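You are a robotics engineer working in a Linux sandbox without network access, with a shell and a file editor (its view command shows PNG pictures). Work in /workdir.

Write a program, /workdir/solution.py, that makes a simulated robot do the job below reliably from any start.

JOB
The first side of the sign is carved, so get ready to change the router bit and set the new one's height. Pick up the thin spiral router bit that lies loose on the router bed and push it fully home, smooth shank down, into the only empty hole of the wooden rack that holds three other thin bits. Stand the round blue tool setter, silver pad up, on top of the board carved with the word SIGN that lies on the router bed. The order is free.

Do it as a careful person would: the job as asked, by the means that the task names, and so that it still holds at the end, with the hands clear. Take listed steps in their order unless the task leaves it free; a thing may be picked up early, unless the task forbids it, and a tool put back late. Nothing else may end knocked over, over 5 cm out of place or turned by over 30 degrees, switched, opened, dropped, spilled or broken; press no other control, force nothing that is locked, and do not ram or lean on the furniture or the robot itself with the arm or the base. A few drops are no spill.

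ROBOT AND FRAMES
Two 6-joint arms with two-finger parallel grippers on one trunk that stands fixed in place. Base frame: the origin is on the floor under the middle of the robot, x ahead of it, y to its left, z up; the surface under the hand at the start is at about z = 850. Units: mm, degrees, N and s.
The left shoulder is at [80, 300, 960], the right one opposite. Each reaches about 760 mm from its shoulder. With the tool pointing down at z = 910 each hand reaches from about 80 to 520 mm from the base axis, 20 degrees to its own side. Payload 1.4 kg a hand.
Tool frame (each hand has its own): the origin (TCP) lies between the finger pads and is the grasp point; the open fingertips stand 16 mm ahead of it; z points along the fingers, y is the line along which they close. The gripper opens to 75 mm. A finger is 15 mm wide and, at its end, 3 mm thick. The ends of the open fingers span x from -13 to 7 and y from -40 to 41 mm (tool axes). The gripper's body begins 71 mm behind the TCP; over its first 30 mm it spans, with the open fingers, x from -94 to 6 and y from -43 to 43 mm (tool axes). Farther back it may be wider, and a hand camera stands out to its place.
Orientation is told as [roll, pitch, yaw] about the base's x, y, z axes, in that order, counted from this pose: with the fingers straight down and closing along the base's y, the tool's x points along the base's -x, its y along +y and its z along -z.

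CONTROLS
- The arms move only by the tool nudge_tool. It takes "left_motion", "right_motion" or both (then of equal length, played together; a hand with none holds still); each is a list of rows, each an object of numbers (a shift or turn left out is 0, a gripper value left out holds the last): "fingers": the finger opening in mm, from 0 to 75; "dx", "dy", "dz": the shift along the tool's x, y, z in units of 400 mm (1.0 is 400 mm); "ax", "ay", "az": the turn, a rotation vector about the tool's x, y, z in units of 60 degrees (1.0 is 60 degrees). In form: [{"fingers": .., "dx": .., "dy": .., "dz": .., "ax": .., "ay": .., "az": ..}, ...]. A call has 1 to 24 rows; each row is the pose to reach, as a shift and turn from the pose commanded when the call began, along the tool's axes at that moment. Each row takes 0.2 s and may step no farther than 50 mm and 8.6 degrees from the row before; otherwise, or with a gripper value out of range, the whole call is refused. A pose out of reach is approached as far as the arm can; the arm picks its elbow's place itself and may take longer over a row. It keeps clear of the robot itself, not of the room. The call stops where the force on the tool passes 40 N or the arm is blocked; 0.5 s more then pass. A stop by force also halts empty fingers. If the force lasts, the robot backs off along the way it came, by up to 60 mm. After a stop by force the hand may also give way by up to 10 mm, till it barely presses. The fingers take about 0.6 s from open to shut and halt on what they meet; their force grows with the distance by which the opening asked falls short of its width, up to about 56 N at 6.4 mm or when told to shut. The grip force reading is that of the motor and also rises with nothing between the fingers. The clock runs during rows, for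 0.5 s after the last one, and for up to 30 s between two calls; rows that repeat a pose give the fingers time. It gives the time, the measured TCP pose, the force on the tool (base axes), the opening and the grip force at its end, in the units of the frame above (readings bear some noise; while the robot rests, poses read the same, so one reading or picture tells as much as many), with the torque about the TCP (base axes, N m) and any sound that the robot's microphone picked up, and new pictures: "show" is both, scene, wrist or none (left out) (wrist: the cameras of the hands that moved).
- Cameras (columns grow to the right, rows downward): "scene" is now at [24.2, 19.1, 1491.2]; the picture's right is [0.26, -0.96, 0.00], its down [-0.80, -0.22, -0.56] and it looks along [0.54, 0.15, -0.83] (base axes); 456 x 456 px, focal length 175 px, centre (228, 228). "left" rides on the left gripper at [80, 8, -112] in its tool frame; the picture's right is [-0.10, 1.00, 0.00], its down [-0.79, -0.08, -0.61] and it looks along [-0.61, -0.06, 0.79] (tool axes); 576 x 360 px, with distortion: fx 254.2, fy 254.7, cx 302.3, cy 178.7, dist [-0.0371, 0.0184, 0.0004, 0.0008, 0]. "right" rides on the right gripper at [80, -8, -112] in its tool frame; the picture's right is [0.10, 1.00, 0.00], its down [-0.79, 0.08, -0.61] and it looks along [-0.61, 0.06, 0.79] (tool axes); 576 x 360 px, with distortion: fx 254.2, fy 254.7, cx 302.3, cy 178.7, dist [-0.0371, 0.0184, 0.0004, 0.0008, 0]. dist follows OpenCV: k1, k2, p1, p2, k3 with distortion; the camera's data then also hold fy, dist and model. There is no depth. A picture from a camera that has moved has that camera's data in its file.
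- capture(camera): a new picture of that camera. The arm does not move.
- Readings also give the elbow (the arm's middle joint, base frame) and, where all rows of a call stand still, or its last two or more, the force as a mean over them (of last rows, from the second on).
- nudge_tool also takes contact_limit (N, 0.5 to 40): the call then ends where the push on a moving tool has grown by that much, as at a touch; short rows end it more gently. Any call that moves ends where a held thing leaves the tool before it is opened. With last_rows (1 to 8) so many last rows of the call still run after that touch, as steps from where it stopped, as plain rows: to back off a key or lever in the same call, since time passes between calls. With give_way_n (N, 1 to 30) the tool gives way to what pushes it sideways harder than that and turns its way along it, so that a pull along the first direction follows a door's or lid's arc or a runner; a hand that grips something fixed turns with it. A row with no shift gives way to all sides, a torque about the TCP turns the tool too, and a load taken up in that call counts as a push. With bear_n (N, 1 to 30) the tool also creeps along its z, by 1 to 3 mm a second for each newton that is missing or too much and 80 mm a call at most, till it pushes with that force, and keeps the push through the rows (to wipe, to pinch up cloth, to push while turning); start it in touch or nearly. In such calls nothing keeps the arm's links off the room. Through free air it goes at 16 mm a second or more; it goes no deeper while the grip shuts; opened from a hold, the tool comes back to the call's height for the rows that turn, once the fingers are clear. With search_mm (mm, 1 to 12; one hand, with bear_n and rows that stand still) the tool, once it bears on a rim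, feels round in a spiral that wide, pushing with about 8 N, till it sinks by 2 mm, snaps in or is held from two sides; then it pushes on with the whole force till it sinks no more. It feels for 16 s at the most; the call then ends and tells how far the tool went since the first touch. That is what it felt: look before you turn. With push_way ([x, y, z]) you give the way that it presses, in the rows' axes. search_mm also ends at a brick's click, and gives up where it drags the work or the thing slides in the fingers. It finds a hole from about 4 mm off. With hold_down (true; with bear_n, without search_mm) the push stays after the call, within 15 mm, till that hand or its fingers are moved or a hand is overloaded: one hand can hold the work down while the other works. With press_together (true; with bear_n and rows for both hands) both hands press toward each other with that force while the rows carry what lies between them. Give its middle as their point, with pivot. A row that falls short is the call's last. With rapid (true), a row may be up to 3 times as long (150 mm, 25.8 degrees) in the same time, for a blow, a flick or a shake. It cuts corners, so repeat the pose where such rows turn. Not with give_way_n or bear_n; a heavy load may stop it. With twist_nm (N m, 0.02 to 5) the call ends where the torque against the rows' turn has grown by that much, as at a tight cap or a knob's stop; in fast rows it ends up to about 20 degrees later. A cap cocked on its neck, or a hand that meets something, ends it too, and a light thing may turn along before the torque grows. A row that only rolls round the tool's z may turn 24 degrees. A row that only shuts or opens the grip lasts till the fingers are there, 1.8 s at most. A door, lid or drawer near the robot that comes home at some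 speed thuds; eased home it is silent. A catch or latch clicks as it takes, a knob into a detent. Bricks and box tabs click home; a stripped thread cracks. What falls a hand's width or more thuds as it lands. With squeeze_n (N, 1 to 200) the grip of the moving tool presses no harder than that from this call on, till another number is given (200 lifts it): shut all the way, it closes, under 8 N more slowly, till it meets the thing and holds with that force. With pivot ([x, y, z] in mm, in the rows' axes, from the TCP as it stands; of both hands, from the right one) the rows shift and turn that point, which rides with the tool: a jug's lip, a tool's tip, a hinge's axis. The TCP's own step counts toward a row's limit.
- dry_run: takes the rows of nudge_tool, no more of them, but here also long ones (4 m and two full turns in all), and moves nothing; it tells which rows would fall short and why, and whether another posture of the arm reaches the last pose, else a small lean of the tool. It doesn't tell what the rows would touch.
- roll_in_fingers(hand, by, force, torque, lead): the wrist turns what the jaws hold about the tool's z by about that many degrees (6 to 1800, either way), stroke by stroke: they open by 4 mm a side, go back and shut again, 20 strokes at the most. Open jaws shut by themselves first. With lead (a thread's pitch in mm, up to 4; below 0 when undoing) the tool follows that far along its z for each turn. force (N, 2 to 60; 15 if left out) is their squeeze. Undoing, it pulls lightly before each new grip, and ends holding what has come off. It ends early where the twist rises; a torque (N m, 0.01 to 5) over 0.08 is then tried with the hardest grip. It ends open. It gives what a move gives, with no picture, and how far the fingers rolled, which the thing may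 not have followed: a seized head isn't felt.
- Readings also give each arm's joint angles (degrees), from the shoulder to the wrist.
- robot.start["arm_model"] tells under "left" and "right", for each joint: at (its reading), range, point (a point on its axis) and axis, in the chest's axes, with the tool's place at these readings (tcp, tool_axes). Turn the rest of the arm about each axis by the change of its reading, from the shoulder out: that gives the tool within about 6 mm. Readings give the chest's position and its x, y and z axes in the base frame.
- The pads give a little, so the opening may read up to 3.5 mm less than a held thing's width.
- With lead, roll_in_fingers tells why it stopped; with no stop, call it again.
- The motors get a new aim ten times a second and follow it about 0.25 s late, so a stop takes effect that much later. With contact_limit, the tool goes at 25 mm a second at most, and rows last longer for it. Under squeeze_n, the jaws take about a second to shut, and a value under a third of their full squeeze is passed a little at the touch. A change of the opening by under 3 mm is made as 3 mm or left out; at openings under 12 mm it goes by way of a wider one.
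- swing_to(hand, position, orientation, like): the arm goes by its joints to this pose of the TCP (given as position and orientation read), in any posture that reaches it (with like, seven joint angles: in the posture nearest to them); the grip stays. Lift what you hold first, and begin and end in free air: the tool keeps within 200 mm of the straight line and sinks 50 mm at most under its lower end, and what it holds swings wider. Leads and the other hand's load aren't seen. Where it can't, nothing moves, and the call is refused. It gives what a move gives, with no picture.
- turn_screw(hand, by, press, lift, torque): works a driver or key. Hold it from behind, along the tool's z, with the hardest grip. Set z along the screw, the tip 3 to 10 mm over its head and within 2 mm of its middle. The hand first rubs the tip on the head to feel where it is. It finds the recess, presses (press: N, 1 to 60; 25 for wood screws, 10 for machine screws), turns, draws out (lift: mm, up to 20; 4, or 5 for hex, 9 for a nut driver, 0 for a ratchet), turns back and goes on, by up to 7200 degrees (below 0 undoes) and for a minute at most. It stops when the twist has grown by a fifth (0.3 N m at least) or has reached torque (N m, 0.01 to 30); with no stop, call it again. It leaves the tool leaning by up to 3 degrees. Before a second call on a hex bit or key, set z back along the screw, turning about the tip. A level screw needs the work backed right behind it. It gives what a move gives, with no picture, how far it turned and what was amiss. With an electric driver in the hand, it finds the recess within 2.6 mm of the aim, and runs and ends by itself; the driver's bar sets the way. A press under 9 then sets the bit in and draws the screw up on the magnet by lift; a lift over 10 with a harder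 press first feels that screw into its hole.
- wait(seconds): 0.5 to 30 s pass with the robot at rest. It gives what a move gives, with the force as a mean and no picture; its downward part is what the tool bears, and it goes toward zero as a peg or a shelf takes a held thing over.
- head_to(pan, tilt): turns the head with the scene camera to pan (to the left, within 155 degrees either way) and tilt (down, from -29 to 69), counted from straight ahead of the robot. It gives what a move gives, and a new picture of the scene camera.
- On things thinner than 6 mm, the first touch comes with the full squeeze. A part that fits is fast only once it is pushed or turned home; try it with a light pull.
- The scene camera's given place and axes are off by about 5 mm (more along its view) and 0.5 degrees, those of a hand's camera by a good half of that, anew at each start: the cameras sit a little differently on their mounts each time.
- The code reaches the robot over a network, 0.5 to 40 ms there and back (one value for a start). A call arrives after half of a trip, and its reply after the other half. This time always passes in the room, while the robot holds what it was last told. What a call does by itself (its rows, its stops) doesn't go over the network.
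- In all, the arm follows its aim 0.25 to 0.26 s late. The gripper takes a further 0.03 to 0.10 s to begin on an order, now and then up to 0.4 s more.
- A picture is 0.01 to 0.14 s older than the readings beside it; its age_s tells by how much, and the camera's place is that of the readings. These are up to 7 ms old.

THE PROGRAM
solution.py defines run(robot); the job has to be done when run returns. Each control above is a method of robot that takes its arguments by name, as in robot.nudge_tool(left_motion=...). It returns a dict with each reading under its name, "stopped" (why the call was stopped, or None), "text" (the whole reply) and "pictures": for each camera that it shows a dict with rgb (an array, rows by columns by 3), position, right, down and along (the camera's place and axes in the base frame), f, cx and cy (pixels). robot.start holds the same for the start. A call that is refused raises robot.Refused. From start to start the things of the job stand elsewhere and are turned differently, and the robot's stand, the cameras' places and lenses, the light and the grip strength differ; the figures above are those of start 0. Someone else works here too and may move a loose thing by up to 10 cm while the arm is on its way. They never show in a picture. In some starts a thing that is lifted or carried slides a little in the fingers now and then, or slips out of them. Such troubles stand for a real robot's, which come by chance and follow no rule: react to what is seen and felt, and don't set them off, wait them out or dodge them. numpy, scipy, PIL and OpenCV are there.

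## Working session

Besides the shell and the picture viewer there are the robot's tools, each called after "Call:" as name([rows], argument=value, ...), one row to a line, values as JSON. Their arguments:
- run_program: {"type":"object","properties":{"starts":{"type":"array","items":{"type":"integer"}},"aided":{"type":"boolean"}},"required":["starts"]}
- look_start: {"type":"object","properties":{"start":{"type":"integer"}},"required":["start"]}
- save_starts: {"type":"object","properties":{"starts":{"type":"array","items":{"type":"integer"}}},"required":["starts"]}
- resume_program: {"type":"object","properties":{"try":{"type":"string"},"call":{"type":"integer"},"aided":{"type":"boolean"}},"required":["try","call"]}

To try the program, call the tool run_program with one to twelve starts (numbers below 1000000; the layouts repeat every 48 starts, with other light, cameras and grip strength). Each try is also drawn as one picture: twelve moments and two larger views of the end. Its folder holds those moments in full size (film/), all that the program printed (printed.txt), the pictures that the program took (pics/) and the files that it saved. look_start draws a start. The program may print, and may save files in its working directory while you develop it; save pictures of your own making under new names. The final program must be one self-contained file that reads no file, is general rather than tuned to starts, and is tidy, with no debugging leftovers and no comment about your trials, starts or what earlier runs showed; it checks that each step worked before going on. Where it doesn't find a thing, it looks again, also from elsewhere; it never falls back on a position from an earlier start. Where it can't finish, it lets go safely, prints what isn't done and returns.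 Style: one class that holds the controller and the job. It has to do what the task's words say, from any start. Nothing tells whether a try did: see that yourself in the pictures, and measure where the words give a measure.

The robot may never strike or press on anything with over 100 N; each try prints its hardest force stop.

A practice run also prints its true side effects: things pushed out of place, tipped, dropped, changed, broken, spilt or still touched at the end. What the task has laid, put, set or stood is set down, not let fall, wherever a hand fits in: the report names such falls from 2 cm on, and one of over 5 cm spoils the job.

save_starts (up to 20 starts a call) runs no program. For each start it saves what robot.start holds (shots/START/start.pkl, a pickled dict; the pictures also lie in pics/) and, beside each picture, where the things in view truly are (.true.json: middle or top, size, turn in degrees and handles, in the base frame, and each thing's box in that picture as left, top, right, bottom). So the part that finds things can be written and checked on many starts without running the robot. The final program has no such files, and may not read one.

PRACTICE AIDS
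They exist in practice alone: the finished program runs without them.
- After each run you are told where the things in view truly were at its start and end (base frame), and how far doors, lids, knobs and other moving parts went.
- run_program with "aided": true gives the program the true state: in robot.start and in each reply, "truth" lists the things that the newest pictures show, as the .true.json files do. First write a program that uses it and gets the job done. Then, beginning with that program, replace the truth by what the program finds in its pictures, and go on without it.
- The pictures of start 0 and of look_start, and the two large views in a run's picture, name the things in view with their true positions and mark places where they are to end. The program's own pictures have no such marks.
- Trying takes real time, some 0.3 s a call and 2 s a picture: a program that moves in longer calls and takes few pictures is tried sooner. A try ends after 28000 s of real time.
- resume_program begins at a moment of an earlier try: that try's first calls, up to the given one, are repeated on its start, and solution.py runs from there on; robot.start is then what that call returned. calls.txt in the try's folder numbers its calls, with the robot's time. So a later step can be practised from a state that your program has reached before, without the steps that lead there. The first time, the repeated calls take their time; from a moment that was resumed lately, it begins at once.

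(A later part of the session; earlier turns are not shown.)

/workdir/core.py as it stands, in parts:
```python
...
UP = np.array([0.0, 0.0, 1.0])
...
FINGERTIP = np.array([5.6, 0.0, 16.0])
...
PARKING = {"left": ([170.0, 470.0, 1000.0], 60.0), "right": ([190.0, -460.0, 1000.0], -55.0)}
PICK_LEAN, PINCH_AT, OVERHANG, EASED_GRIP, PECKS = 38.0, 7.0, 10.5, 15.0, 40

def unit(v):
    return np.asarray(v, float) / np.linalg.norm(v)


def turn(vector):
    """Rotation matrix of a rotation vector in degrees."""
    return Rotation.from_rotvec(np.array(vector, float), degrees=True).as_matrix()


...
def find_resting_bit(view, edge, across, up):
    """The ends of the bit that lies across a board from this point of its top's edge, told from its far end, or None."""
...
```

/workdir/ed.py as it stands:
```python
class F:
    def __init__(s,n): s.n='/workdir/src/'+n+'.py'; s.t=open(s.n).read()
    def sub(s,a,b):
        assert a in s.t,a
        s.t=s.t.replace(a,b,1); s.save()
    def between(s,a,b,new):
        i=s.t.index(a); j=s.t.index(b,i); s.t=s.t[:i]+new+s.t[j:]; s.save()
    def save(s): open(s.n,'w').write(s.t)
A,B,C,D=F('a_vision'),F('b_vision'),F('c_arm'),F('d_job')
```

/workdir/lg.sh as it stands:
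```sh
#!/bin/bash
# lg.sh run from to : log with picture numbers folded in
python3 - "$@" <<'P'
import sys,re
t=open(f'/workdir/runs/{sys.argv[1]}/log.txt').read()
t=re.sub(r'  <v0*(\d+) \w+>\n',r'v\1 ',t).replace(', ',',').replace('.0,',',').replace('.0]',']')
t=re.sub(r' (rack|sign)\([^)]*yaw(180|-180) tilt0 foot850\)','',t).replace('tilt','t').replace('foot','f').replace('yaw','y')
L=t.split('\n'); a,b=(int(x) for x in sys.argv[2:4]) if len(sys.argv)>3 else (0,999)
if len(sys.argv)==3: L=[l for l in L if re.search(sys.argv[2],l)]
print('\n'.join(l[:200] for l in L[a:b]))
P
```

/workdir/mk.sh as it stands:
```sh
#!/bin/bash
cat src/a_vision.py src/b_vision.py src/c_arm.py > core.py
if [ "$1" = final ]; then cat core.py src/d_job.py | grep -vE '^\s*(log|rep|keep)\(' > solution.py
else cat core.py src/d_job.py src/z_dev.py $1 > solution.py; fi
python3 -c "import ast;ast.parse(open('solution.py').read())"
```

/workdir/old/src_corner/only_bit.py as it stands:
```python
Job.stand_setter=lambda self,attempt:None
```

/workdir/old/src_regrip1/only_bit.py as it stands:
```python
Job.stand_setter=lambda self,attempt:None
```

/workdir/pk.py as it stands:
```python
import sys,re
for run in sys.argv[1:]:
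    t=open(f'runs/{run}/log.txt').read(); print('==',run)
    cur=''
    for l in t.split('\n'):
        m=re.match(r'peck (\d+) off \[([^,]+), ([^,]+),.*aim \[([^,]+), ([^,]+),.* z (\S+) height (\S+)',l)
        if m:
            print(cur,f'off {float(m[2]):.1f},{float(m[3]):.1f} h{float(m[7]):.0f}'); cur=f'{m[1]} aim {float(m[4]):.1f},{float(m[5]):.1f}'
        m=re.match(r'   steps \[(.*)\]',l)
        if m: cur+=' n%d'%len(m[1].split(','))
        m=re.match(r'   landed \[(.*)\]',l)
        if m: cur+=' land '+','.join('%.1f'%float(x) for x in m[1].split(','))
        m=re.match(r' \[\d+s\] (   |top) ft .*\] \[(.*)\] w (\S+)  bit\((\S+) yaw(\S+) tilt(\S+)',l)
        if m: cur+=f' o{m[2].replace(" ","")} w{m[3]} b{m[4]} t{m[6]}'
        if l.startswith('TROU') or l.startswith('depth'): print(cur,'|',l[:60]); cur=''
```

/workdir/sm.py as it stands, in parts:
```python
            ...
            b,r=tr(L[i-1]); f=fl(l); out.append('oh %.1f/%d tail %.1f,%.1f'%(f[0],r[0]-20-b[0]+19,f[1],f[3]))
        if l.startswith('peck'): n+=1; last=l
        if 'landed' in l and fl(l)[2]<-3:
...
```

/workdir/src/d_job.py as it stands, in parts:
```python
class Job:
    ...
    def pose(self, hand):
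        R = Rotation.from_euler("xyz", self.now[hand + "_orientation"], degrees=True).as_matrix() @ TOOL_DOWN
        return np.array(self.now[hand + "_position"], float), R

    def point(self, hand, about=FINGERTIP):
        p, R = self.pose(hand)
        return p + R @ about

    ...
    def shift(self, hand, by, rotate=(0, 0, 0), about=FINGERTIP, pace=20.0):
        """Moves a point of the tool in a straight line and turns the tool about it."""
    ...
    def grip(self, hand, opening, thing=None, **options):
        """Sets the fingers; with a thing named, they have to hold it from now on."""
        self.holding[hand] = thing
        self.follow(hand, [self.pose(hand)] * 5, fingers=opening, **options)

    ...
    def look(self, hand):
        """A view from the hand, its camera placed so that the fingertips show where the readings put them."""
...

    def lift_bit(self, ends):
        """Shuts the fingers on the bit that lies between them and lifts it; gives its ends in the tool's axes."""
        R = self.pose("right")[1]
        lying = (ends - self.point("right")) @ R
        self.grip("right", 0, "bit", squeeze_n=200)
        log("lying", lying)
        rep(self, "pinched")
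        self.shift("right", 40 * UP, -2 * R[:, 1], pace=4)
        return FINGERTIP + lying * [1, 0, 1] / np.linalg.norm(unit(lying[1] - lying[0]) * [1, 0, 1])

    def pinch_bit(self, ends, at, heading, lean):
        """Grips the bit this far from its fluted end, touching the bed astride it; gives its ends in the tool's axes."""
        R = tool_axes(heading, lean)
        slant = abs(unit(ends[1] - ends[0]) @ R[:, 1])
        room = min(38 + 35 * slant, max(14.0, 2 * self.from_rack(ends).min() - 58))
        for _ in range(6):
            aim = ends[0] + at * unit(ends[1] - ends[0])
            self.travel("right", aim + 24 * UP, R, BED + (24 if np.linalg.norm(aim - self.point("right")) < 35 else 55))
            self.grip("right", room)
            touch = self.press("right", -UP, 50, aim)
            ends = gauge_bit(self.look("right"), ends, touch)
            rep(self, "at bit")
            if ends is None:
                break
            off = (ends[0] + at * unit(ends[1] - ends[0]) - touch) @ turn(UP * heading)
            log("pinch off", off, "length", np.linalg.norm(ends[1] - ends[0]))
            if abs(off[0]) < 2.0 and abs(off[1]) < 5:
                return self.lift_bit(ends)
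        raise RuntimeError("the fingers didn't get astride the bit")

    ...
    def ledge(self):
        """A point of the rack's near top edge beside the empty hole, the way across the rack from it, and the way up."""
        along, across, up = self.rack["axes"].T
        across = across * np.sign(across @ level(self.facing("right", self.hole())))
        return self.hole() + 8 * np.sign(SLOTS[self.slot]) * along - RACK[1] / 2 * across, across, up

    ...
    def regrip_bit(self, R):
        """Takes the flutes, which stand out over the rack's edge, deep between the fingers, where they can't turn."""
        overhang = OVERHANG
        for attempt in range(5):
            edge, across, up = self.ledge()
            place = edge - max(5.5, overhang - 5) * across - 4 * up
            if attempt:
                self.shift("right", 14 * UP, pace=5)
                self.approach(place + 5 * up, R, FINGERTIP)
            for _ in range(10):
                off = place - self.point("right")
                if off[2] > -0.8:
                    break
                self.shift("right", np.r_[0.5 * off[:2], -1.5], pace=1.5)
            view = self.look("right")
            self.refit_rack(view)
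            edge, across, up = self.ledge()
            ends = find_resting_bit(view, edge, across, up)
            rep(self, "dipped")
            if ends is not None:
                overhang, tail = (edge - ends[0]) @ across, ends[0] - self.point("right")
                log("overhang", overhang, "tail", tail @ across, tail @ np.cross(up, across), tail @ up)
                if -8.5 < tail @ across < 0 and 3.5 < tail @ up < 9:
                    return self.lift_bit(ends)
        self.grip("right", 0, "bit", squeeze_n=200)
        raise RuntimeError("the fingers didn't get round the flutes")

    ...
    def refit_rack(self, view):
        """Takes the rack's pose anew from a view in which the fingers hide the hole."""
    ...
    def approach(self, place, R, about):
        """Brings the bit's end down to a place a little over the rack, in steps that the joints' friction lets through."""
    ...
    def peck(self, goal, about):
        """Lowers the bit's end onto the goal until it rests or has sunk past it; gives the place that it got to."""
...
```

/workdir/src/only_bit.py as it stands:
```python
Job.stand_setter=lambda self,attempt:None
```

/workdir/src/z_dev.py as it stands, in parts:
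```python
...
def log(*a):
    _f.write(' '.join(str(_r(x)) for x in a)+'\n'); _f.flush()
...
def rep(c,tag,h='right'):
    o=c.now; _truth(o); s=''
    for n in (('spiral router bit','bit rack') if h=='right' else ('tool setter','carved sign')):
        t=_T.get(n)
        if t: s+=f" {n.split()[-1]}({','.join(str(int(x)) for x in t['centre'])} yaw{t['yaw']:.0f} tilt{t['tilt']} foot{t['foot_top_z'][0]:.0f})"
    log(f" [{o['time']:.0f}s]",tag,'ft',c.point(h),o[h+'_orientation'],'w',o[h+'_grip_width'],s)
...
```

```bash
cd /workdir && sed -i 's/height (\\S+)/height (\\S+)/' pk.py && for s in 5 19 21; do python3 pk.py 036_start$s | head -24 | cut -c1-130; done
```

```text
== 036_start5
 o-3.5,47.3,114.5 w1.4 b583,-271,889 t177 off 0.1,6.3 h-0
0 aim 0.0,-0.0 n11 land 1.0,0.1,0.0 off 0.5,1.1 h-2
1 aim 0.1,-0.1 n8 land 0.3,-0.3,0.7 off 0.0,0.7 h-2
2 aim 0.0,-0.2 n11 land 2.3,-0.1,-0.0 off 1.8,-0.3 h-2
3 aim 0.0,-0.2 n6 land 0.3,-0.7,0.1 off -0.1,-0.8 h-2
4 aim 0.1,-0.1 n6 land 1.1,0.2,0.1 off 0.7,0.1 h-3
5 aim -0.2,-0.0 n10 land 1.7,-0.3,0.4 off 0.9,-0.5 h-2
6 aim -0.3,0.1 n10 land 0.9,-0.2,0.3 off -0.5,-0.9 h-3
7 aim -0.3,0.2 n7 land 0.7,0.1,0.2 off -0.3,0.9 h-2
8 aim -0.2,-0.0 n7 land 0.3,-0.1,-0.0 off -1.0,0.5 h-2
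9 aim -0.1,-0.1 n8 land 1.6,1.0,-0.5 off 1.2,0.6 h-1
10 aim -0.2,-0.1 n9 land 0.6,0.8,-0.1 off -0.6,0.3 h-3
11 aim 0.0,-0.2 n11 land 1.4,-0.0,-0.2 off 0.3,0.2 h-1
12 aim 0.1,-0.4 n12 land 0.8,0.1,0.0 off 0.0,-0.5 h-4
13 aim 0.5,-1.0 n9 land 1.5,0.2,-0.0 off 1.1,-0.5 h-1
14 aim -0.3,-0.1 n12 land 1.9,-0.7,0.0 off -0.2,-0.2 h-4
15 aim 0.5,-1.2 n11 land 0.8,0.7,0.6 off 0.4,-2.1 h-3
16 aim 0.5,-1.1 n9 land -0.1,0.1,0.1 off -0.5,-2.7 h-3
17 aim 0.5,-1.1 n7 land 0.2,-0.7,-0.3 off -0.5,-1.3 h-2
18 aim 0.6,-1.1 n11 land 1.5,0.7,0.1 off 1.8,-0.4 h-2
19 aim 0.6,-1.1 n12 land 1.6,-0.5,-0.3 off 0.8,0.2 h-2
20 aim 0.6,-1.1 n9 land 0.2,-0.6,-0.0 off -0.2,-1.4 h-2
21 aim -0.7,1.1 n10 land 1.5,0.3,-0.1 off 0.3,-0.7 h-3
== 036_start19
 o-5.5,46.0,113.4 w1.5 b472,-247,944 t179 off 1.3,4.7 h-0
0 aim 0.0,-0.0 n9 land 0.7,-0.1,0.6 off 0.6,1.0 h0
1 aim 0.0,-0.0 n8 land 0.8,0.1,0.2 off -0.1,0.3 h0
2 aim 0.2,-0.3 n11 land 0.1,-0.2,-0.1 off 0.9,-0.5 h-1
3 aim -0.1,-0.3 n9 land 0.7,-0.6,0.5 off 0.2,-0.4 h-1
4 aim -0.4,0.2 n8 land 0.7,-0.2,-0.2 off -0.7,0.8 h-0
5 aim -0.2,-0.2 n12 land 1.3,0.1,0.1 off 0.8,-0.1 h-0
6 aim -0.3,-0.2 n9 land 1.5,-0.8,0.1 off 0.4,-0.1 h-1
7 aim -0.4,-0.2 n12 land 1.2,-0.2,-0.1 off -0.1,-1.1 h1
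8 aim -0.5,0.1 n8 land -0.5,-0.2,-0.1 off -1.7,-1.7 h-2
9 aim -0.5,0.1 n8 land 0.3,-1.0,0.0 off -1.1,-0.2 h-0
10 aim -0.3,0.4 n11 land 1.3,-0.1,0.1 off -0.0,1.7 h1
11 aim -0.4,0.2 n9 land 0.5,0.4,0.4 off -0.5,1.0 h0
12 aim -0.3,-0.2 n9 land 1.2,-0.0,0.5 off 0.3,0.3 h-0
13 aim -0.4,-0.3 n8 land 0.2,-0.3,0.0 off -0.8,-1.2 h-0
14 aim -0.4,-0.1 n10 land 1.3,-0.9,-0.3 off 0.5,-1.1 h-0
15 aim -0.5,-0.0 n9 land 1.0,0.1,0.3 off -0.8,0.9 h-1
16 aim -0.4,-0.2 n8 land -0.2,-0.7,-0.3 off -1.3,-0.3 h-1
17 aim -0.3,-0.2 n10 land 0.0,-0.3,0.1 off -0.8,-0.2 h0
18 aim -0.2,-0.2 n10 land 0.9,-0.3,0.4 off 0.0,-0.2 h-1
19 aim 0.7,-1.2 n9 land 1.1,-0.5,0.2 off 0.8,-0.6 h-1
20 aim -0.1,0.8 n8 land 0.3,0.0,-0.1 off -0.3,-0.9 h-0
21 aim -0.1,0.8 n8 land -0.2,0.3,-0.0 off -0.6,0.4 h-1
== 036_start21
 o-3.3,47.3,117.8 w1.6 b531,-218,889 t177 off 1.6,5.2 h1
0 aim 0.0,-0.0 n12 land 1.6,0.8,0.1 off 0.9,2.7 h1
1 aim 0.0,-0.0 n10 land 1.5,-0.2,0.0 off 1.4,-0.6 h-0
2 aim 0.0,-0.0 n10 land 1.0,0.3,0.0 off 0.9,0.4 h0
3 aim -0.1,-0.1 n12 land 1.0,0.6,-0.3 off -0.1,-0.1 h1
4 aim -0.2,0.3 n12 land 1.4,-0.2,-0.1 off 0.8,-0.3 h0
5 aim -0.2,0.4 n10 land 0.3,0.7,-0.1 off -1.1,1.5 h-1
6 aim -0.3,0.3 n10 land 0.7,-0.1,0.1 off -0.3,1.1 h1
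7 aim -0.2,-0.0 n8 land -0.2,-0.9,0.0 off -1.2,-0.5 h0
8 aim -0.1,0.0 n11 land 0.9,-0.2,-0.2 off 0.3,-0.7 h-0
9 aim -0.3,0.3 n8 land 0.4,0.4,-0.1 off -0.1,-0.3 h-0
10 aim -0.2,0.4 n6 land 0.2,0.1,-0.1 off -0.9,0.2 h0
11 aim -0.1,0.5 n10 land -0.2,0.2,0.0 off -0.9,1.4 h-0
12 aim -0.0,0.5 n14 land 1.4,-0.5,-0.5 off 0.9,1.1 h-4
13 aim -0.0,0.5 n11 land 0.5,-0.5,-0.0 off -0.1,0.2 h-4
14 aim 0.2,-1.0 n10 land 1.4,-0.2,0.1 off 1.0,-0.6 h-3
15 aim 0.0,0.6 n9 land -0.0,0.5,0.1 off -0.4,-0.3 h-4
16 aim -0.1,0.7 n8 land 0.3,-0.6,-0.1 off -0.4,0.1 h-4
17 aim 0.2,-1.1 n10 land 0.2,-0.3,0.1 off -0.1,-0.2 h-4
18 aim 0.3,-1.2 n10 land 1.0,-0.2,0.1 off 1.0,-1.4 h-4
19 aim -0.0,0.8 n9 land 0.2,0.2,0.1 off -0.1,-0.2 h-4
20 aim -0.0,0.8 n7 land 0.2,-0.2,-0.1 off -0.3,0.8 h-4
21 aim 0.1,-1.2 n11 land 1.4,-0.9,-0.1 off 1.1,-0.2 h-3
```

```bash
cd /workdir && for r in 036_start5 036_start19 036_start21 036_start34 036_start18 036_start20 035_start18 035_start22; do echo == $r; ./lg.sh $r 'dipped|lying|pinched|over rack|square|^t |top ft|racking' | awk '/top ft/{print; exit} {print}' | tail -10 | cut -c1-140; done
```

```text
== 036_start5
 [80s] dipped ft [561.9,-270.5,867.1] [-0.7,-42.7,0.9] w 20.5  bit(571,-271,871 y88 t90 f869) rack(583,-320,860 y178 t0 f850)
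lying [[-0.68,1.35,-5.54],[-28.35,0.09,20.48]]
 [82s] pinched ft [560.6,-271.3,864.8] [-0.9,-42.6,1] w 1.4  bit(572,-272,872 y90 t89 f869) rack(583,-320,860 y178 t0 f850)
racking [23.951,-63] 46.767
 [92s] over rack ft [569.4,-240.7,942.3] [0.4,47,117.3] w 1.4  bit(565,-237,928 y-174 t178 f909) rack(583,-320,860 y178 t0 f850)
t [1.34,-1.74,0.01]
 [95s] square ft [587.4,-277,927.5] [2.3,47.2,119.1] w 1.4  bit(583,-270,914 y-174 t178 f894) rack(583,-320,860 y178 t0 f850)
t [0.64,0.14,0.01]
 [96s] square ft [586.2,-284.8,931.6] [-0.9,47.2,116.6] w 1.4  bit(582,-278,917 y-174 t178 f898) rack(583,-320,860 y178 t0 f850)
 [124s] top ft [587,-275.7,902.1] [-3.5,47.3,114.5] w 1.4  bit(583,-271,889 y-175 t177 f870) rack(584,-321,860 y178 t0 f850)
== 036_start19
 [122s] dipped ft [463.1,-267.9,884] [-4.8,-49.1,7] w 20.3  bit(477,-270,871 y88 t90 f869) rack(485,-320,860 y178 t0 f850)
lying [[-1.62,1.16,-4.39],[-28.5,-0.49,22.42]]
 [125s] pinched ft [460.9,-268.3,881.8] [-4.8,-48.5,6.9] w 1.5  bit(477,-270,872 y89 t89 f869) rack(486,-319,860 y178 t0 f850)
racking [31.362,-63] 45.068
 [134s] over rack ft [470.6,-238.7,958.9] [0.1,45.2,117] w 1.5  bit(472,-247,944 y-135 t179 f925) rack(484,-319,860 y179 t0 f850)
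t [1.47,-1.57,0.01]
 [136s] square ft [487.3,-259.3,941.1] [-0.9,45.3,116.7] w 1.5  bit(472,-247,944 y-135 t179 f925) rack(484,-319,860 y179 t0 f850)
t [0.47,-1.16,0]
 [138s] square ft [484.1,-271.1,923.1] [-1.7,45.3,116] w 1.5  bit(472,-247,944 y-135 t179 f925) rack(484,-319,860 y179 t0 f850)
 [162s] top ft [483.1,-262.3,906.2] [-5.5,46,113.4] w 1.5  bit(472,-247,944 y-135 t179 f925) rack(484,-319,860 y179 t0 f850)
== 036_start21
 [81s] dipped ft [512.2,-218.7,865.7] [-0.4,-43.6,0.3] w 20.3  bit(523,-221,871 y89 t90 f869) rack(533,-269,860 y179 t0 f850)
lying [[-0.59,-0.66,-5.45],[-27.82,-1.34,21.05]]
 [83s] pinched ft [509.9,-219.8,863.6] [-0.5,-43.3,0.1] w 1.6  bit(523,-221,872 y90 t89 f869) rack(534,-267,860 y179 t0 f850)
racking [29.895,-60] 45.789
 [93s] over rack ft [517.8,-190.7,940] [-0.4,45.7,119.9] w 1.6  bit(513,-185,926 y-172 t178 f906)
t [0.31,-1.87,0.02]
 [96s] square ft [533,-223.2,929.7] [2.2,45.8,122] w 1.6  bit(528,-216,915 y-171 t178 f896)
t [0.22,0.19,-0]
 [97s] square ft [534.4,-230.8,927.9] [-0.2,46.6,120.3] w 1.6  bit(529,-224,913 y-171 t178 f894)
 [123s] top ft [534.4,-222.8,903] [-3.3,47.3,117.8] w 1.6  bit(531,-218,889 y-172 t177 f870)
== 036_start34
 [101s] dipped ft [611.9,-218.7,872.2] [-0.6,-44.8,0] w 20.4  bit(622,-221,871 y89 t90 f869) rack(633,-270,860 y179 t0 f850)
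lying [[-0.79,1.33,-5.03],[-28.5,-0.14,20.93]]
 [104s] pinched ft [610,-218.8,870.4] [-0.8,-44.3,0] w 1.5  bit(622,-222,872 y91 t88 f869) rack(633,-269,860 y178 t0 f850)
racking [15.017,-54] 46.875
 [114s] over rack ft [613.5,-194.9,937.5] [2,46.7,127.4] w 1.5  bit(611,-196,918 y-168 t175 f899) rack(633,-269,860 y179 t0 f850)
t [1.31,-2.18,0.03]
 [116s] square ft [635.8,-220,952.4] [-0.7,47.7,125.7] w 1.5  bit(633,-218,932 y-167 t177 f913) rack(633,-269,860 y179 t0 f850)
t [-1.52,-0.83,-0.07]
 [118s] square ft [634.1,-228.6,931.6] [-3.4,47.4,123.8] w 1.5  bit(632,-226,911 y-167 t177 f892) rack(633,-269,860 y179 t0 f850)
 [149s] top ft [633.3,-219.4,908.5] [-8.9,51.6,119.3] w 1.5  bit(634,-221,889 y-168 t176 f870) rack(633,-270,860 y179 t0 f850)
== 036_start18
 [92s] dipped ft [507.1,-318.3,859.5] [0.7,-38.6,-1.8] w 20.4  bit(520,-322,871 y90 t90 f869)
lying [[-0.54,-2.12,-8.03],[-29.24,-1.77,16.86]]
 [94s] pinched ft [507.1,-317.8,859.5] [0.6,-38.6,-1.7] w 1.4  bit(521,-320,872 y92 t89 f869)
racking [32.854,-72] 49.063
 [104s] over rack ft [520.6,-288.3,935.9] [-0.4,49.2,107.6] w 1.4  bit(516,-281,918 y132 t178 f899)
t [-1.82,-1.57,0.04]
 [106s] square ft [536.2,-333.3,927.5] [1.8,49,109.5] w 1.4  bit(516,-281,918 y132 t178 f899)
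t [2.14,-0.12,0.01]
 [108s] square ft [534.6,-336.1,927.2] [0.7,51.2,108.7] w 1.4  bit(516,-281,918 y132 t178 f899)
 [135s] top ft [535,-328.5,904.9] [-3.5,51.1,105.5] w 1.4  bit(516,-281,918 y132 t178 f899)
== 036_start20
 [142s] dipped ft [508,-269.9,873.7] [-0.9,-42.9,2.5] w 20.6  bit(519,-272,871 y-90 t90 f869)
lying [[2.41,-0.38,-8.72],[-26.31,-0.35,16.16]]
 [144s] pinched ft [508,-270.1,873.6] [-0.9,-42.9,2.4] w 1.5  bit(519,-272,871 y-90 t90 f869)
racking [30.073,-66] 49.109
 [154s] over rack ft [517.4,-237.8,949] [0.3,49.1,114.5] w 1.5  bit(519,-239,938 y45 t179 f919)
t [2.59,-2.42,-0.01]
 [156s] square ft [529.6,-271.6,921.5] [1,49.2,114.9] w 1.5  bit(530,-271,909 y46 t178 f890)
t [0.99,0.09,0.03]
 [158s] square ft [530.9,-280.4,928.8] [-3.2,48.8,111.8] w 1.5  bit(531,-279,916 y46 t179 f897)
 [182s] top ft [530.3,-273.5,900.7] [-5.8,48.3,109.8] w 1.5  bit(531,-273,889 y46 t177 f870)
== 035_start18
 [222s] dipped ft [506,-318.9,861.9] [1,-36.8,-1.6] w 20.4  bit(519,-321,871 y91 t90 f869)
lying [[3.35,0.07,-9.56],[-25.82,-0.01,14.79]]
 [224s] pinched ft [505.8,-318.6,860.6] [1,-36.8,-1.6] w 1.4  bit(519,-321,871 y90 t90 f869)
racking [33.077,-72] 50.153
 [234s] over rack ft [521.4,-287.2,937.6] [-0.2,50.1,108] w 1.4  bit(517,-281,921 y-140 t177 f902)
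t [-0.53,-1.97,0.03]
 [237s] square ft [532.2,-333.9,923.1] [2.3,50,110.3] w 1.4  bit(527,-326,907 y-139 t178 f888)
t [0.6,0.24,0]
 [238s] square ft [533.9,-336.9,926.5] [-0.4,51.3,108.1] w 1.4  bit(530,-330,910 y-139 t179 f891)
 [262s] top ft [534.5,-328,903.8] [-3,51.9,106.2] w 1.4  bit(531,-323,889 y-140 t177 f870)
== 035_start22
 [201s] dipped ft [403.6,-320.3,869.7] [-1.5,-40.2,2.5] w 20.5  bit(418,-320,871 y90 t90 f869)
lying [[1.86,-0.76,-9.31],[-26.39,-0.34,16.1]]
 [203s] pinched ft [403.4,-320.7,868.6] [-1.5,-40.4,2.5] w 1.5  bit(418,-319,871 y90 t90 f869)
racking [36.522,-72] 48.019
 [212s] over rack ft [418.9,-288.6,944.4] [-0.5,47.9,107.5] w 1.5  bit(418,-286,930 y173 t177 f911)
t [-0.59,-1.51,0.03]
 [214s] square ft [429.6,-329.4,928.8] [1.9,48.2,109.9] w 1.5  bit(428,-325,914 y174 t177 f895)
t [0.99,1.04,-0.01]
 [216s] square ft [430.5,-332.5,923.4] [-0.4,49.3,108.1] w 1.5  bit(429,-329,909 y174 t178 f890)
 [233s] top ft [430,-324.4,903.4] [-0.8,49.2,108] w 1.5  bit(429,-321,889 y174 t178 f870)
```

```bash
cd /workdir && for r in 036_start5 036_start21 036_start19 036_start18; do echo == $r; ./lg.sh $r 'rest|dipped|overh|refit|pinched' | awk '/pinched/{n++; if(n==2){print; exit}} n==1{print}' | tail -n +6 | cut -c1-150; done; ./lg.sh 036_start5 0 60 | grep -B1 -E 'dipped|resting' | grep -o '^v[0-9]*' | tr '\n' ' ';  ./lg.sh 036_start21 0 60 | grep -B1 -E 'dipped|resting' | grep -o '^v[0-9]*' | tr '\n' ' '
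```

```text
== 036_start5
rest off [-13.24,0.19,18.71]
 [61s] resting ft [557.4,-271.2,888] [-0.7,-40.3,1.3] w 1.4  bit(565,-270,889 y91 t89 f887)
v9 refit [[584,-320.4,870.6],[0.39,0.63,0.67,-0.37],[0.46,0.55,0.55,0.27],-0.027] [0.39,0.43]
rest off [-10.9,-1.15,3.06]
 [70s] resting ft [559.9,-271.6,872] [-0.7,-41.1,1] w 1.4  bit(567,-271,873 y91 t89 f870)
v10 refit [[586.2,-319.3,870.3],[0.24,0.51,0.57,-0.18],[0.2,0.34,0.4,0.18],-0.022] [0.53,0.52]
 [80s] dipped ft [561.9,-270.5,867.1] [-0.7,-42.7,0.9] w 20.5  bit(571,-271,871 y88 t90 f869) rack(583,-320,860 y178 t0 f850)
overhang 8.786 tail -3.344 1.236 4.499
 [82s] pinched ft [560.6,-271.3,864.8] [-0.9,-42.6,1] w 1.4  bit(572,-272,872 y90 t89 f869) rack(583,-320,860 y178 t0 f850)
== 036_start21
rest off [-16,1.4,16.06]
 [60s] resting ft [505,-219.9,883.5] [0.2,-39.9,0.6] w 1.6  bit(513,-219,885 y90 t90 f883)
v9 refit [[533.2,-269.3,869.4],[0.46,0.68,0.69,-0.52],[0.67,0.74,0.74,0.24],-0.027] [-0.1,0.27]
rest off [-10.61,-2.23,2.73]
 [69s] resting ft [510.2,-221.6,870.1] [-0.3,-40.4,0.4] w 1.6  bit(519,-222,872 y90 t89 f870)
v10 refit [[536.5,-267.8,868.4],[0.23,0.55,0.56,-0.26],[0.42,0.47,0.48,0.34],-0.024] [0.61,0.32]
 [81s] dipped ft [512.2,-218.7,865.7] [-0.4,-43.6,0.3] w 20.3  bit(523,-221,871 y89 t90 f869) rack(533,-269,860 y179 t0 f850)
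overhang 8.501 tail -3.362 -0.723 4.316
 [83s] pinched ft [509.9,-219.8,863.6] [-0.5,-43.3,0.1] w 1.6  bit(523,-221,872 y90 t89 f869) rack(534,-267,860 y179 t0 f850)
== 036_start19
 [78s] resting ft [439.9,-279.3,906.6] [-1,-45.6,5.5] w 1.3  bit(449,-279,891 y91 t90 f888)
v10 refit [[487.5,-316.1,891],[0.58,0.71,0.73,-0.03],[0.71,0.77,0.74,0.51],-0.044] [-5.19,2.89]
rest off [-13.23,-3.7,19.18]
 [81s] resting ft [457,-270.8,903.8] [-4.6,-45.6,7.8] w 1.3  bit(466,-273,888 y90 t89 f886)
v11 refit [[485.4,-316.7,890.6],[0.38,0.61,0.64,-0.14],[0.46,0.53,0.62,0.34],-0.03] [-4.62,2.64]
rest off [-8.91,-0.29,2.09]
 [91s] resting ft [460.6,-268.6,887.1] [-4.6,-45.4,6.9] w 1.3  bit(470,-270,872 y90 t89 f869)
v12 refit [[486,-316.7,891.3],[0.19,0.5,0.57,-1.2],[0.4,0.4,0.41,0.13],-0.029] [-4.45,3.16]
 [102s] dipped ft [458,-268.9,883.3] [-4.7,-48.3,6.9] w 20.3  bit(472,-270,871 y89 t90 f869) rack(482,-320,860 y179 t0 f850)
overhang 5.925 tail 1.021 1.191 4.792
v13 refit [[489.7,-316.3,891.5],[0.17,0.43,0.49,-0.78],[0.34,0.25,0.25,-0.13],-0.021] [-4.45,3.23]
 [122s] dipped ft [463.1,-267.9,884] [-4.8,-49.1,7] w 20.3  bit(477,-270,871 y88 t90 f869) rack(485,-320,860 y178 t0 f850)
overhang 8.179 tail -2.002 1.045 4.262
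 [125s] pinched ft [460.9,-268.3,881.8] [-4.8,-48.5,6.9] w 1.5  bit(477,-270,872 y89 t89 f869) rack(486,-319,860 y178 t0 f850)
== 036_start18
rest off [-17.3,-2.84,14.41]
 [77s] resting ft [501.2,-322.8,876.6] [0.7,-37.5,-2.4] w 1.4  bit(512,-323,883 y82 t93 f879)
v12 refit [[532.1,-368.1,862.4],[0.36,0.63,0.65,-1.05],[0.56,0.6,0.69,0.17],-0.035] [2.54,-0.85]
rest off [-9.75,-2.41,2.86]
 [87s] resting ft [509.3,-320,865.1] [0.6,-39.2,-1.8] w 1.4  bit(520,-322,872 y87 t91 f869)
v13 refit [[531.5,-368.1,862.6],[0.27,0.62,0.63,-0.44],[0.58,0.61,0.59,0.51],-0.04] [2.32,-0.9]
 [92s] dipped ft [507.1,-318.3,859.5] [0.7,-38.6,-1.8] w 20.4  bit(520,-322,871 y90 t90 f869)
overhang 9.871 tail -4.876 -2.044 6.433
 [94s] pinched ft [507.1,-317.8,859.5] [0.6,-38.6,-1.7] w 1.4  bit(521,-320,872 y92 t89 f869)
v10 v10 
```

```bash
cd /workdir && cat > e14.py <<'E'
from ed import *
A.sub("38.0, 7.0, 10.5, 15.0, 40","38.0, 7.0, 11.0, 15.0, 24")
D.between('''    def lift_bit(self''','''    def pinch_bit(''','''    def lift_bit(self, lying):
        """Lifts the bit, whose ends lay so from the fingertip as the fingers shut; gives its ends in the tool's axes."""
        R = self.pose("right")[1]
        log("lying", lying @ R)
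        rep(self, "pinched")
        self.shift("right", 40 * UP, -2 * R[:, 1], pace=4)
        return FINGERTIP + lying @ R * [1, 0, 1] / np.linalg.norm(unit(lying[1] - lying[0]) @ R[:, ::2])

''')
D.sub('''                return self.lift_bit(ends)
''','''                self.grip("right", 0, "bit", squeeze_n=200)
                return self.lift_bit(ends - touch)
''')
D.between('''        overhang = OVERHANG
''','''        self.grip("right", 0, "bit", squeeze_n=200)
        raise''','''        overhang, placed = OVERHANG, False
        for attempt in range(7):
            if not placed:
                edge, across, up = self.ledge()
                place = edge - max(7.0, overhang - 5) * across + 0.6 * up
                if attempt:
                    self.shift("right", 16 * UP, pace=5)
                    self.approach(place + 2 * up, R, FINGERTIP)
                self.peck(place, FINGERTIP)
            view, fingertip = self.look("right"), self.point("right")
            self.refit_rack(view)
            edge, across, up = self.ledge()
            ends = find_resting_bit(view, edge, across, up)
            rep(self, "dipped")
            if ends is not None:
                overhang, tail = (edge - ends[0]) @ across, ends[0] - fingertip
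                log("overhang", overhang, "tail", tail @ across, tail @ np.cross(up, across), tail @ up)
            placed = ends is not None and -8.5 < tail @ across < 1 and 3.5 < tail @ up < 9.5
            if placed:
                self.grip("right", 0, "bit", squeeze_n=200)
                log("slid", self.point("right") - fingertip)
                if abs((self.point("right") - fingertip) @ view["R"][:, 1]) < 0.5:
                    return self.lift_bit(ends - self.point("right"))
                self.grip("right", 20)
''')
D.sub('''        """Takes the flutes, which stand out over the rack's edge, deep between the fingers, where they can't turn."""''',
'''        """Takes the flutes, which stand out over the rack's edge, deep between the fingers, where they can't turn.

        The shut fingers hide the shank, so its end is measured just before, and again if the hand slides as they shut."""''')
E
python3 e14.py && echo "
_p=Job.persist
Job.persist=lambda self,step,hand,attempts:_p(self,step,hand,min(attempts,3))" >> src/only_bit.py && ./mk.sh src/only_bit.py && sed -i "s/        if l.startswith('peck'):/        if l.startswith('slid'): out.append('slid %.1f,%.1f'%(fl(l)[0],fl(l)[2]))\n        if l.startswith('peck'):/" sm.py && grep -B6 -A2 'passed its limit' runs/036_start19/log.txt runs/033_start3/log.txt | cut -c1-200
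```

```text
runs/036_start19/log.txt- [1346s] at bit ft [408.3, -211.2, 864.5] [-0.1, -39.2, 16.4] w 37.8  bit(409,-214,851 yaw101 tilt90 foot849) rack(522,-330,860 yaw165 tilt0 foot850)
runs/036_start19/log.txt-pinch off [-9.78, 2.48, 1.28] length 38.247
runs/036_start19/log.txt-   press 3.0 [-0.0, 2.5, 2.9, 1.0, 2.0, 1.6, 1.9, 3.0, 3.6, 3.0, 3.9, 2.3, 1.2, 0.2, 0.3]
runs/036_start19/log.txt-  <v087 right>
runs/036_start19/log.txt- [1363s] at bit ft [398.5, -211.5, 865.0] [-0.1, -39.9, 16.2] w 37.8  bit(409,-214,851 yaw101 tilt90 foot849) rack(522,-330,860 yaw165 tilt0 foot850)
runs/036_start19/log.txt-pinch off [-0.33, 1.35, 1.59] length 38.148
runs/036_start19/log.txt:TROUBLE the right arm stopped: stopped in row 1 (right hand): the force on the tool passed its limit at 42 N (the readings are from after the stop); the commanded pose is now 
runs/036_start19/log.txt- [1364s] trouble ft [405.2, -220.7, 866.8] [-2.7, -40.9, 16.3] w 4.0  bit(414,-221,852 yaw121 tilt90 foot849) rack(522,-330,860 yaw165 tilt0 foot850)
runs/036_start19/log.txt-TROUBLE the bit is not in the fingers
--
runs/033_start3/log.txt- [258s] at bit ft [325.4, -225.8, 841.8] [-0.1, -38.4, 17.8] w 37.8  bit(338,-217,851 yaw108 tilt90 foot849) rack(431,-320,860 yaw180 tilt0 foot850)
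runs/033_start3/log.txt-pinch off [4.29, 1.32, 1.24] length 37.705
runs/033_start3/log.txt-   press 3.0 [4.5, 2.5, 3.2, 2.3, 3.8, 3.4, 2.6, 2.7, 2.8, 2.3, 0.2, 0.1, 0.2]
runs/033_start3/log.txt-  <v022 right>
runs/033_start3/log.txt- [274s] at bit ft [330.2, -223.2, 842.5] [-0.1, -38.9, 17.9] w 37.8  bit(338,-217,851 yaw108 tilt90 foot849) rack(431,-320,860 yaw180 tilt0 foot850)
runs/033_start3/log.txt-pinch off [-0.3, 0.62, 1.62] length 37.87
runs/033_start3/log.txt:TROUBLE the right arm stopped: stopped in row 1 (right hand): the force on the tool passed its limit at 44 N (the readings are from after the stop); the commanded pose is now t
runs/033_start3/log.txt- [275s] trouble ft [334.1, -223.1, 842.9] [-0.4, -39.8, 18.2] w 8.3  bit(340,-217,851 yaw110 tilt90 foot849) rack(431,-320,860 yaw180 tilt0 foot850)
runs/033_start3/log.txt-rack places [[427.4, -320.0, 869.8]]
```

Call:
run_program(starts=[34,5,19,21], aided=true)

```text
start 34: the program ran to its end; ended at 302 s after 276 calls; force stops 0; side effects: none; picture: runs/037_start34/film.png
truly, at the start (base frame, mm): spiral router bit middle [619.0, -130.0, 852.0], turned 90.0 degrees; front bit rack hole top [630.0, -228.0, 854.0], turned 180.0 degrees; tool setter middle [512.0, 120.0, 858.0], turned 145.0 degrees; carved sign middle [589.0, 368.0, 856.0], turned 57.0 degrees; tool setter pad middle [512.0, 120.0, 868.0], slid to -0.0 (shut 0.0, open 3.0); bit rack middle [630.0, -270.0, 860.0], turned 180.0 degrees; hold-down clamp middle [811.0, 221.0, 860.0], turned 91.0 degrees; collet spanner middle [823.0, -298.0, 852.0], turned 0.0 degrees; program dial middle [785.0, -515.0, 909.0], turned to 180.0 degrees (shut 0.0, open 180.0)
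truly, at the end (base frame, mm): spiral router bit middle [633.0, -229.0, 873.0], turned -168.0 degrees; front bit rack hole top [633.0, -229.0, 854.0], turned 179.0 degrees; tool setter middle [512.0, 120.0, 858.0], turned 145.0 degrees; carved sign middle [589.0, 368.0, 856.0], turned 57.0 degrees
truly, parts that move: tool setter pad slides from 0 (shut) to 3 (open) mm: -0 at the start, -0 to -0 on the way, -0 at the end; program dial turns from 0 (shut) to 180 (open) degrees: 180 at the start, 180 to 180 on the way, 180 at the end; power switch turns from 0 (shut) to 90 (open) degrees: 0 at the start, 0 to 0 on the way, 0 at the end; emergency stop button slides from 0 (shut) to 8 (open) mm: 0 at the start, 0 to 0 on the way, 0 at the end; forward jog key slides from 0 (shut) to 3 (open) mm: -0 at the start, -0 to -0 on the way, -0 at the end; down jog key slides from 0 (shut) to 3 (open) mm: -0 at the start, -0 to -0 on the way, -0 at the end; right jog key slides from 0 (shut) to 3 (open) mm: -0 at the start, -0 to -0 on the way, -0 at the end; up jog key slides from 0 (shut) to 3 (open) mm: -0 at the start, -0 to -0 on the way, -0 at the end

start 5: the program ran to its end; ended at 255 s after 233 calls; force stops 0; side effects: none; picture: runs/037_start5/film.png
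truly, at the start (base frame, mm): front bit rack hole top [580.0, -278.0, 854.0], turned 180.0 degrees; tool setter middle [585.0, 99.0, 858.0], turned 4.0 degrees; carved sign middle [622.0, 383.0, 856.0], turned 147.0 degrees; bit rack middle [580.0, -320.0, 860.0], turned 180.0 degrees; tool setter pad middle [585.0, 99.0, 868.0], slid to -0.0 (shut 0.0, open 3.0); collet spanner middle [773.0, -348.0, 852.0], turned 0.0 degrees; hold-down clamp middle [761.0, 171.0, 860.0], turned 91.0 degrees; pin block middle [755.0, -125.0, 860.0], turned -90.0 degrees; program dial middle [735.0, -565.0, 909.0], turned to 180.0 degrees (shut 0.0, open 180.0)
truly, at the end (base frame, mm): front bit rack hole top [589.0, -281.0, 854.0], turned 176.0 degrees; tool setter middle [585.0, 99.0, 858.0], turned 4.0 degrees; carved sign middle [622.0, 383.0, 856.0], turned 147.0 degrees; fine router bit middle [584.0, -364.0, 873.0], turned 176.0 degrees; ball-nose router bit middle [585.0, -337.0, 873.0], turned 176.0 degrees; bit rack middle [586.0, -323.0, 860.0], turned 176.0 degrees; engraving router bit middle [587.0, -309.0, 873.0], turned 176.0 degrees
truly, parts that move: tool setter pad slides from 0 (shut) to 3 (open) mm: -0 at the start, -0 to -0 on the way, -0 at the end; program dial turns from 0 (shut) to 180 (open) degrees: 180 at the start, 180 to 180 on the way, 180 at the end; home key slides from 0 (shut) to 3 (open) mm: -0 at the start, -0 to -0 on the way, -0 at the end; pause key slides from 0 (shut) to 3 (open) mm: -0 at the start, -0 to -0 on the way, -0 at the end; power switch turns from 0 (shut) to 90 (open) degrees: 0 at the start, 0 to 0 on the way, 0 at the end; start key slides from 0 (shut) to 3 (open) mm: -0 at the start, -0 to -0 on the way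, -0 at the end; emergency stop button slides from 0 (shut) to 8 (open) mm: 0 at the start, 0 to 0 on the way, 0 at the end; down jog key slides from 0 (shut) to 3 (open) mm: -0 at the start, -0 to -0 on the way, -0 at the end

start 19: the program ran to its end; ended at 184 s after 179 calls; force stops 0; side effects: none; picture: runs/037_start19/film.png
truly, at the start (base frame, mm): spiral router bit middle [469.0, -180.0, 852.0], turned 90.0 degrees; front bit rack hole top [480.0, -278.0, 854.0], turned 180.0 degrees; tool setter middle [476.0, 45.0, 858.0], turned 101.0 degrees; carved sign middle [433.0, 386.0, 856.0], turned -175.0 degrees; engraving router bit middle [480.0, -306.0, 873.0], turned 180.0 degrees; bit rack middle [480.0, -320.0, 860.0], turned 180.0 degrees; ball-nose router bit middle [480.0, -334.0, 873.0], turned 180.0 degrees; tool setter pad middle [476.0, 45.0, 868.0], slid to -0.0 (shut 0.0, open 3.0); forward jog key middle [620.0, -453.0, 903.0], slid to -0.0 (shut 0.0, open 3.0); locating pin middle [610.0, -125.0, 876.0], turned -90.0 degrees; collet spanner middle [673.0, -348.0, 852.0], turned 0.0 degrees; hold-down clamp middle [661.0, 171.0, 860.0], turned 91.0 degrees; locating pin middle [640.0, -125.0, 876.0], turned -90.0 degrees; down jog key middle [616.0, -508.0, 903.0], slid to -0.0 (shut 0.0, open 3.0); pin block middle [655.0, -125.0, 860.0], turned -90.0 degrees; locating pin middle [670.0, -125.0, 876.0], turned -90.0 degrees
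truly, at the end (base frame, mm): front bit rack hole top [480.0, -278.0, 854.0], turned 180.0 degrees; tool setter middle [476.0, 45.0, 858.0], turned 101.0 degrees; carved sign middle [433.0, 386.0, 856.0], turned -175.0 degrees; fine router bit middle [480.0, -362.0, 873.0], turned 180.0 degrees; ball-nose router bit middle [480.0, -334.0, 873.0], turned 180.0 degrees; engraving router bit middle [480.0, -306.0, 873.0], turned 180.0 degrees; bit rack middle [480.0, -320.0, 860.0], turned 180.0 degrees; forward jog key middle [620.0, -453.0, 903.0], slid to -0.0 (shut 0.0, open 3.0); down jog key middle [616.0, -508.0, 903.0], slid to -0.0 (shut 0.0, open 3.0)
truly, parts that move: tool setter pad slides from 0 (shut) to 3 (open) mm: -0 at the start, -0 to -0 on the way, -0 at the end; forward jog key slides from 0 (shut) to 3 (open) mm: -0 at the start, -0 to -0 on the way, -0 at the end; down jog key slides from 0 (shut) to 3 (open) mm: -0 at the start, -0 to -0 on the way, -0 at the end; program dial turns from 0 (shut) to 180 (open) degrees: 180 at the start, 180 to 180 on the way, 180 at the end; left jog key slides from 0 (shut) to 3 (open) mm: -0 at the start, -0 to -0 on the way, -0 at the end; back jog key slides from 0 (shut) to 3 (open) mm: -0 at the start, -0 to -0 on the way, -0 at the end; home key slides from 0 (shut) to 3 (open) mm: -0 at the start, -0 to -0 on the way, -0 at the end; right jog key slides from 0 (shut) to 3 (open) mm: -0 at the start, -0 to -0 on the way, -0 at the end
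Not done: the spiral bit is not home in the rack (the fingers didn't get astride the bit).

start 21: the program ran to its end; ended at 197 s after 178 calls; force stops 0; side effects: none; picture: runs/037_start21/film.png
truly, at the start (base frame, mm): front bit rack hole top [530.0, -228.0, 854.0], turned 180.0 degrees; tool setter middle [527.0, 171.0, 858.0], turned -106.0 degrees; carved sign middle [605.0, 393.0, 856.0], turned 90.0 degrees; ball-nose router bit middle [530.0, -284.0, 873.0], turned 180.0 degrees; bit rack middle [530.0, -270.0, 860.0], turned 180.0 degrees; engraving router bit middle [530.0, -256.0, 873.0], turned 180.0 degrees; tool setter pad middle [527.0, 171.0, 868.0], slid to -0.0 (shut 0.0, open 3.0); down jog key middle [666.0, -458.0, 903.0], slid to -0.0 (shut 0.0, open 3.0); hold-down clamp middle [711.0, 221.0, 860.0], turned 91.0 degrees; right jog key middle [695.0, -430.0, 903.0], slid to -0.0 (shut 0.0, open 3.0); collet spanner middle [723.0, -298.0, 852.0], turned 0.0 degrees; locating pin middle [660.0, -75.0, 876.0], turned -90.0 degrees; program dial middle [685.0, -515.0, 909.0], turned to 180.0 degrees (shut 0.0, open 180.0); locating pin middle [690.0, -75.0, 876.0], turned -90.0 degrees; pin block middle [705.0, -75.0, 860.0], turned -90.0 degrees; locating pin middle [720.0, -75.0, 876.0], turned -90.0 degrees
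truly, at the end (base frame, mm): front bit rack hole top [540.0, -229.0, 854.0], turned 177.0 degrees; tool setter middle [527.0, 171.0, 858.0], turned -106.0 degrees; carved sign middle [605.0, 393.0, 856.0], turned 90.0 degrees; fine router bit middle [535.0, -313.0, 873.0], turned 177.0 degrees; bit rack middle [537.0, -271.0, 860.0], turned 177.0 degrees
truly, parts that move: tool setter pad slides from 0 (shut) to 3 (open) mm: -0 at the start, -0 to -0 on the way, -0 at the end; down jog key slides from 0 (shut) to 3 (open) mm: -0 at the start, -0 to -0 on the way, -0 at the end; right jog key slides from 0 (shut) to 3 (open) mm: -0 at the start, -0 to -0 on the way, -0 at the end; program dial turns from 0 (shut) to 180 (open) degrees: 180 at the start, 180 to 180 on the way, 180 at the end; power switch turns from 0 (shut) to 90 (open) degrees: 0 at the start, 0 to 0 on the way, 0 at the end; home key slides from 0 (shut) to 3 (open) mm: -0 at the start, -0 to -0 on the way, -0 at the end; forward jog key slides from 0 (shut) to 3 (open) mm: -0 at the start, -0 to -0 on the way, -0 at the end; up jog key slides from 0 (shut) to 3 (open) mm: -0 at the start, -0 to -0 on the way, -0 at the end
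```

```bash
cd /workdir && python3 sm.py 037
```

```text
037_start5 p | p | rest 10.0/14 h2.5/2 | oh 12.6/11 tail -6.5,4.1 | slid -0.7,-1.8 | oh 13.9/11 tail -7.3,5.4 | slid -0.8,-0.3 | oh 14.5/11 tail -5.2,5.6 | slid 0.1,0.0 | IN#3 at 0.2,1.2 h-3.5 | d15.9 (-0.1,0.4) | height 23.0 | [250s] [589, -281, 873, -130, 180] [586, -323, 176]
037_start19 !!the fingers didn't get astride the bit | p | !!the fingers didn't get astride the bit | p | p | p | p | !!the fingers didn't get astride the bit
037_start21 p | rest 11.5/13 h2.1/2 | oh 11.9/12 tail -7.7,4.0 | slid -0.9,-1.2 | oh 12.6/12 tail -6.4,5.1 | slid 0.0,0.0 | IN#2 at 0.6,0.5 h-4.6 | d16.8 (0.2,-0.3) | height 24.0 | [192s] [540, -229, 873, -171, 180] [537, -271, 177]
037_start34 p | p | rest 10.4/9 h3.1/3 | oh 9.4/8 tail -8.7,2.9 | oh 7.2/8 tail 1.9,5.5 | oh 9.2/8 tail -3.9,5.4 | slid 0.0,-0.1 | IN#4 at -0.9,0.8 h-4.1 | d16.7 (0.3,-0.3) | height 22.0 | [297s] [633, -229, 873, -168, 180] [633, -271, 179]
```

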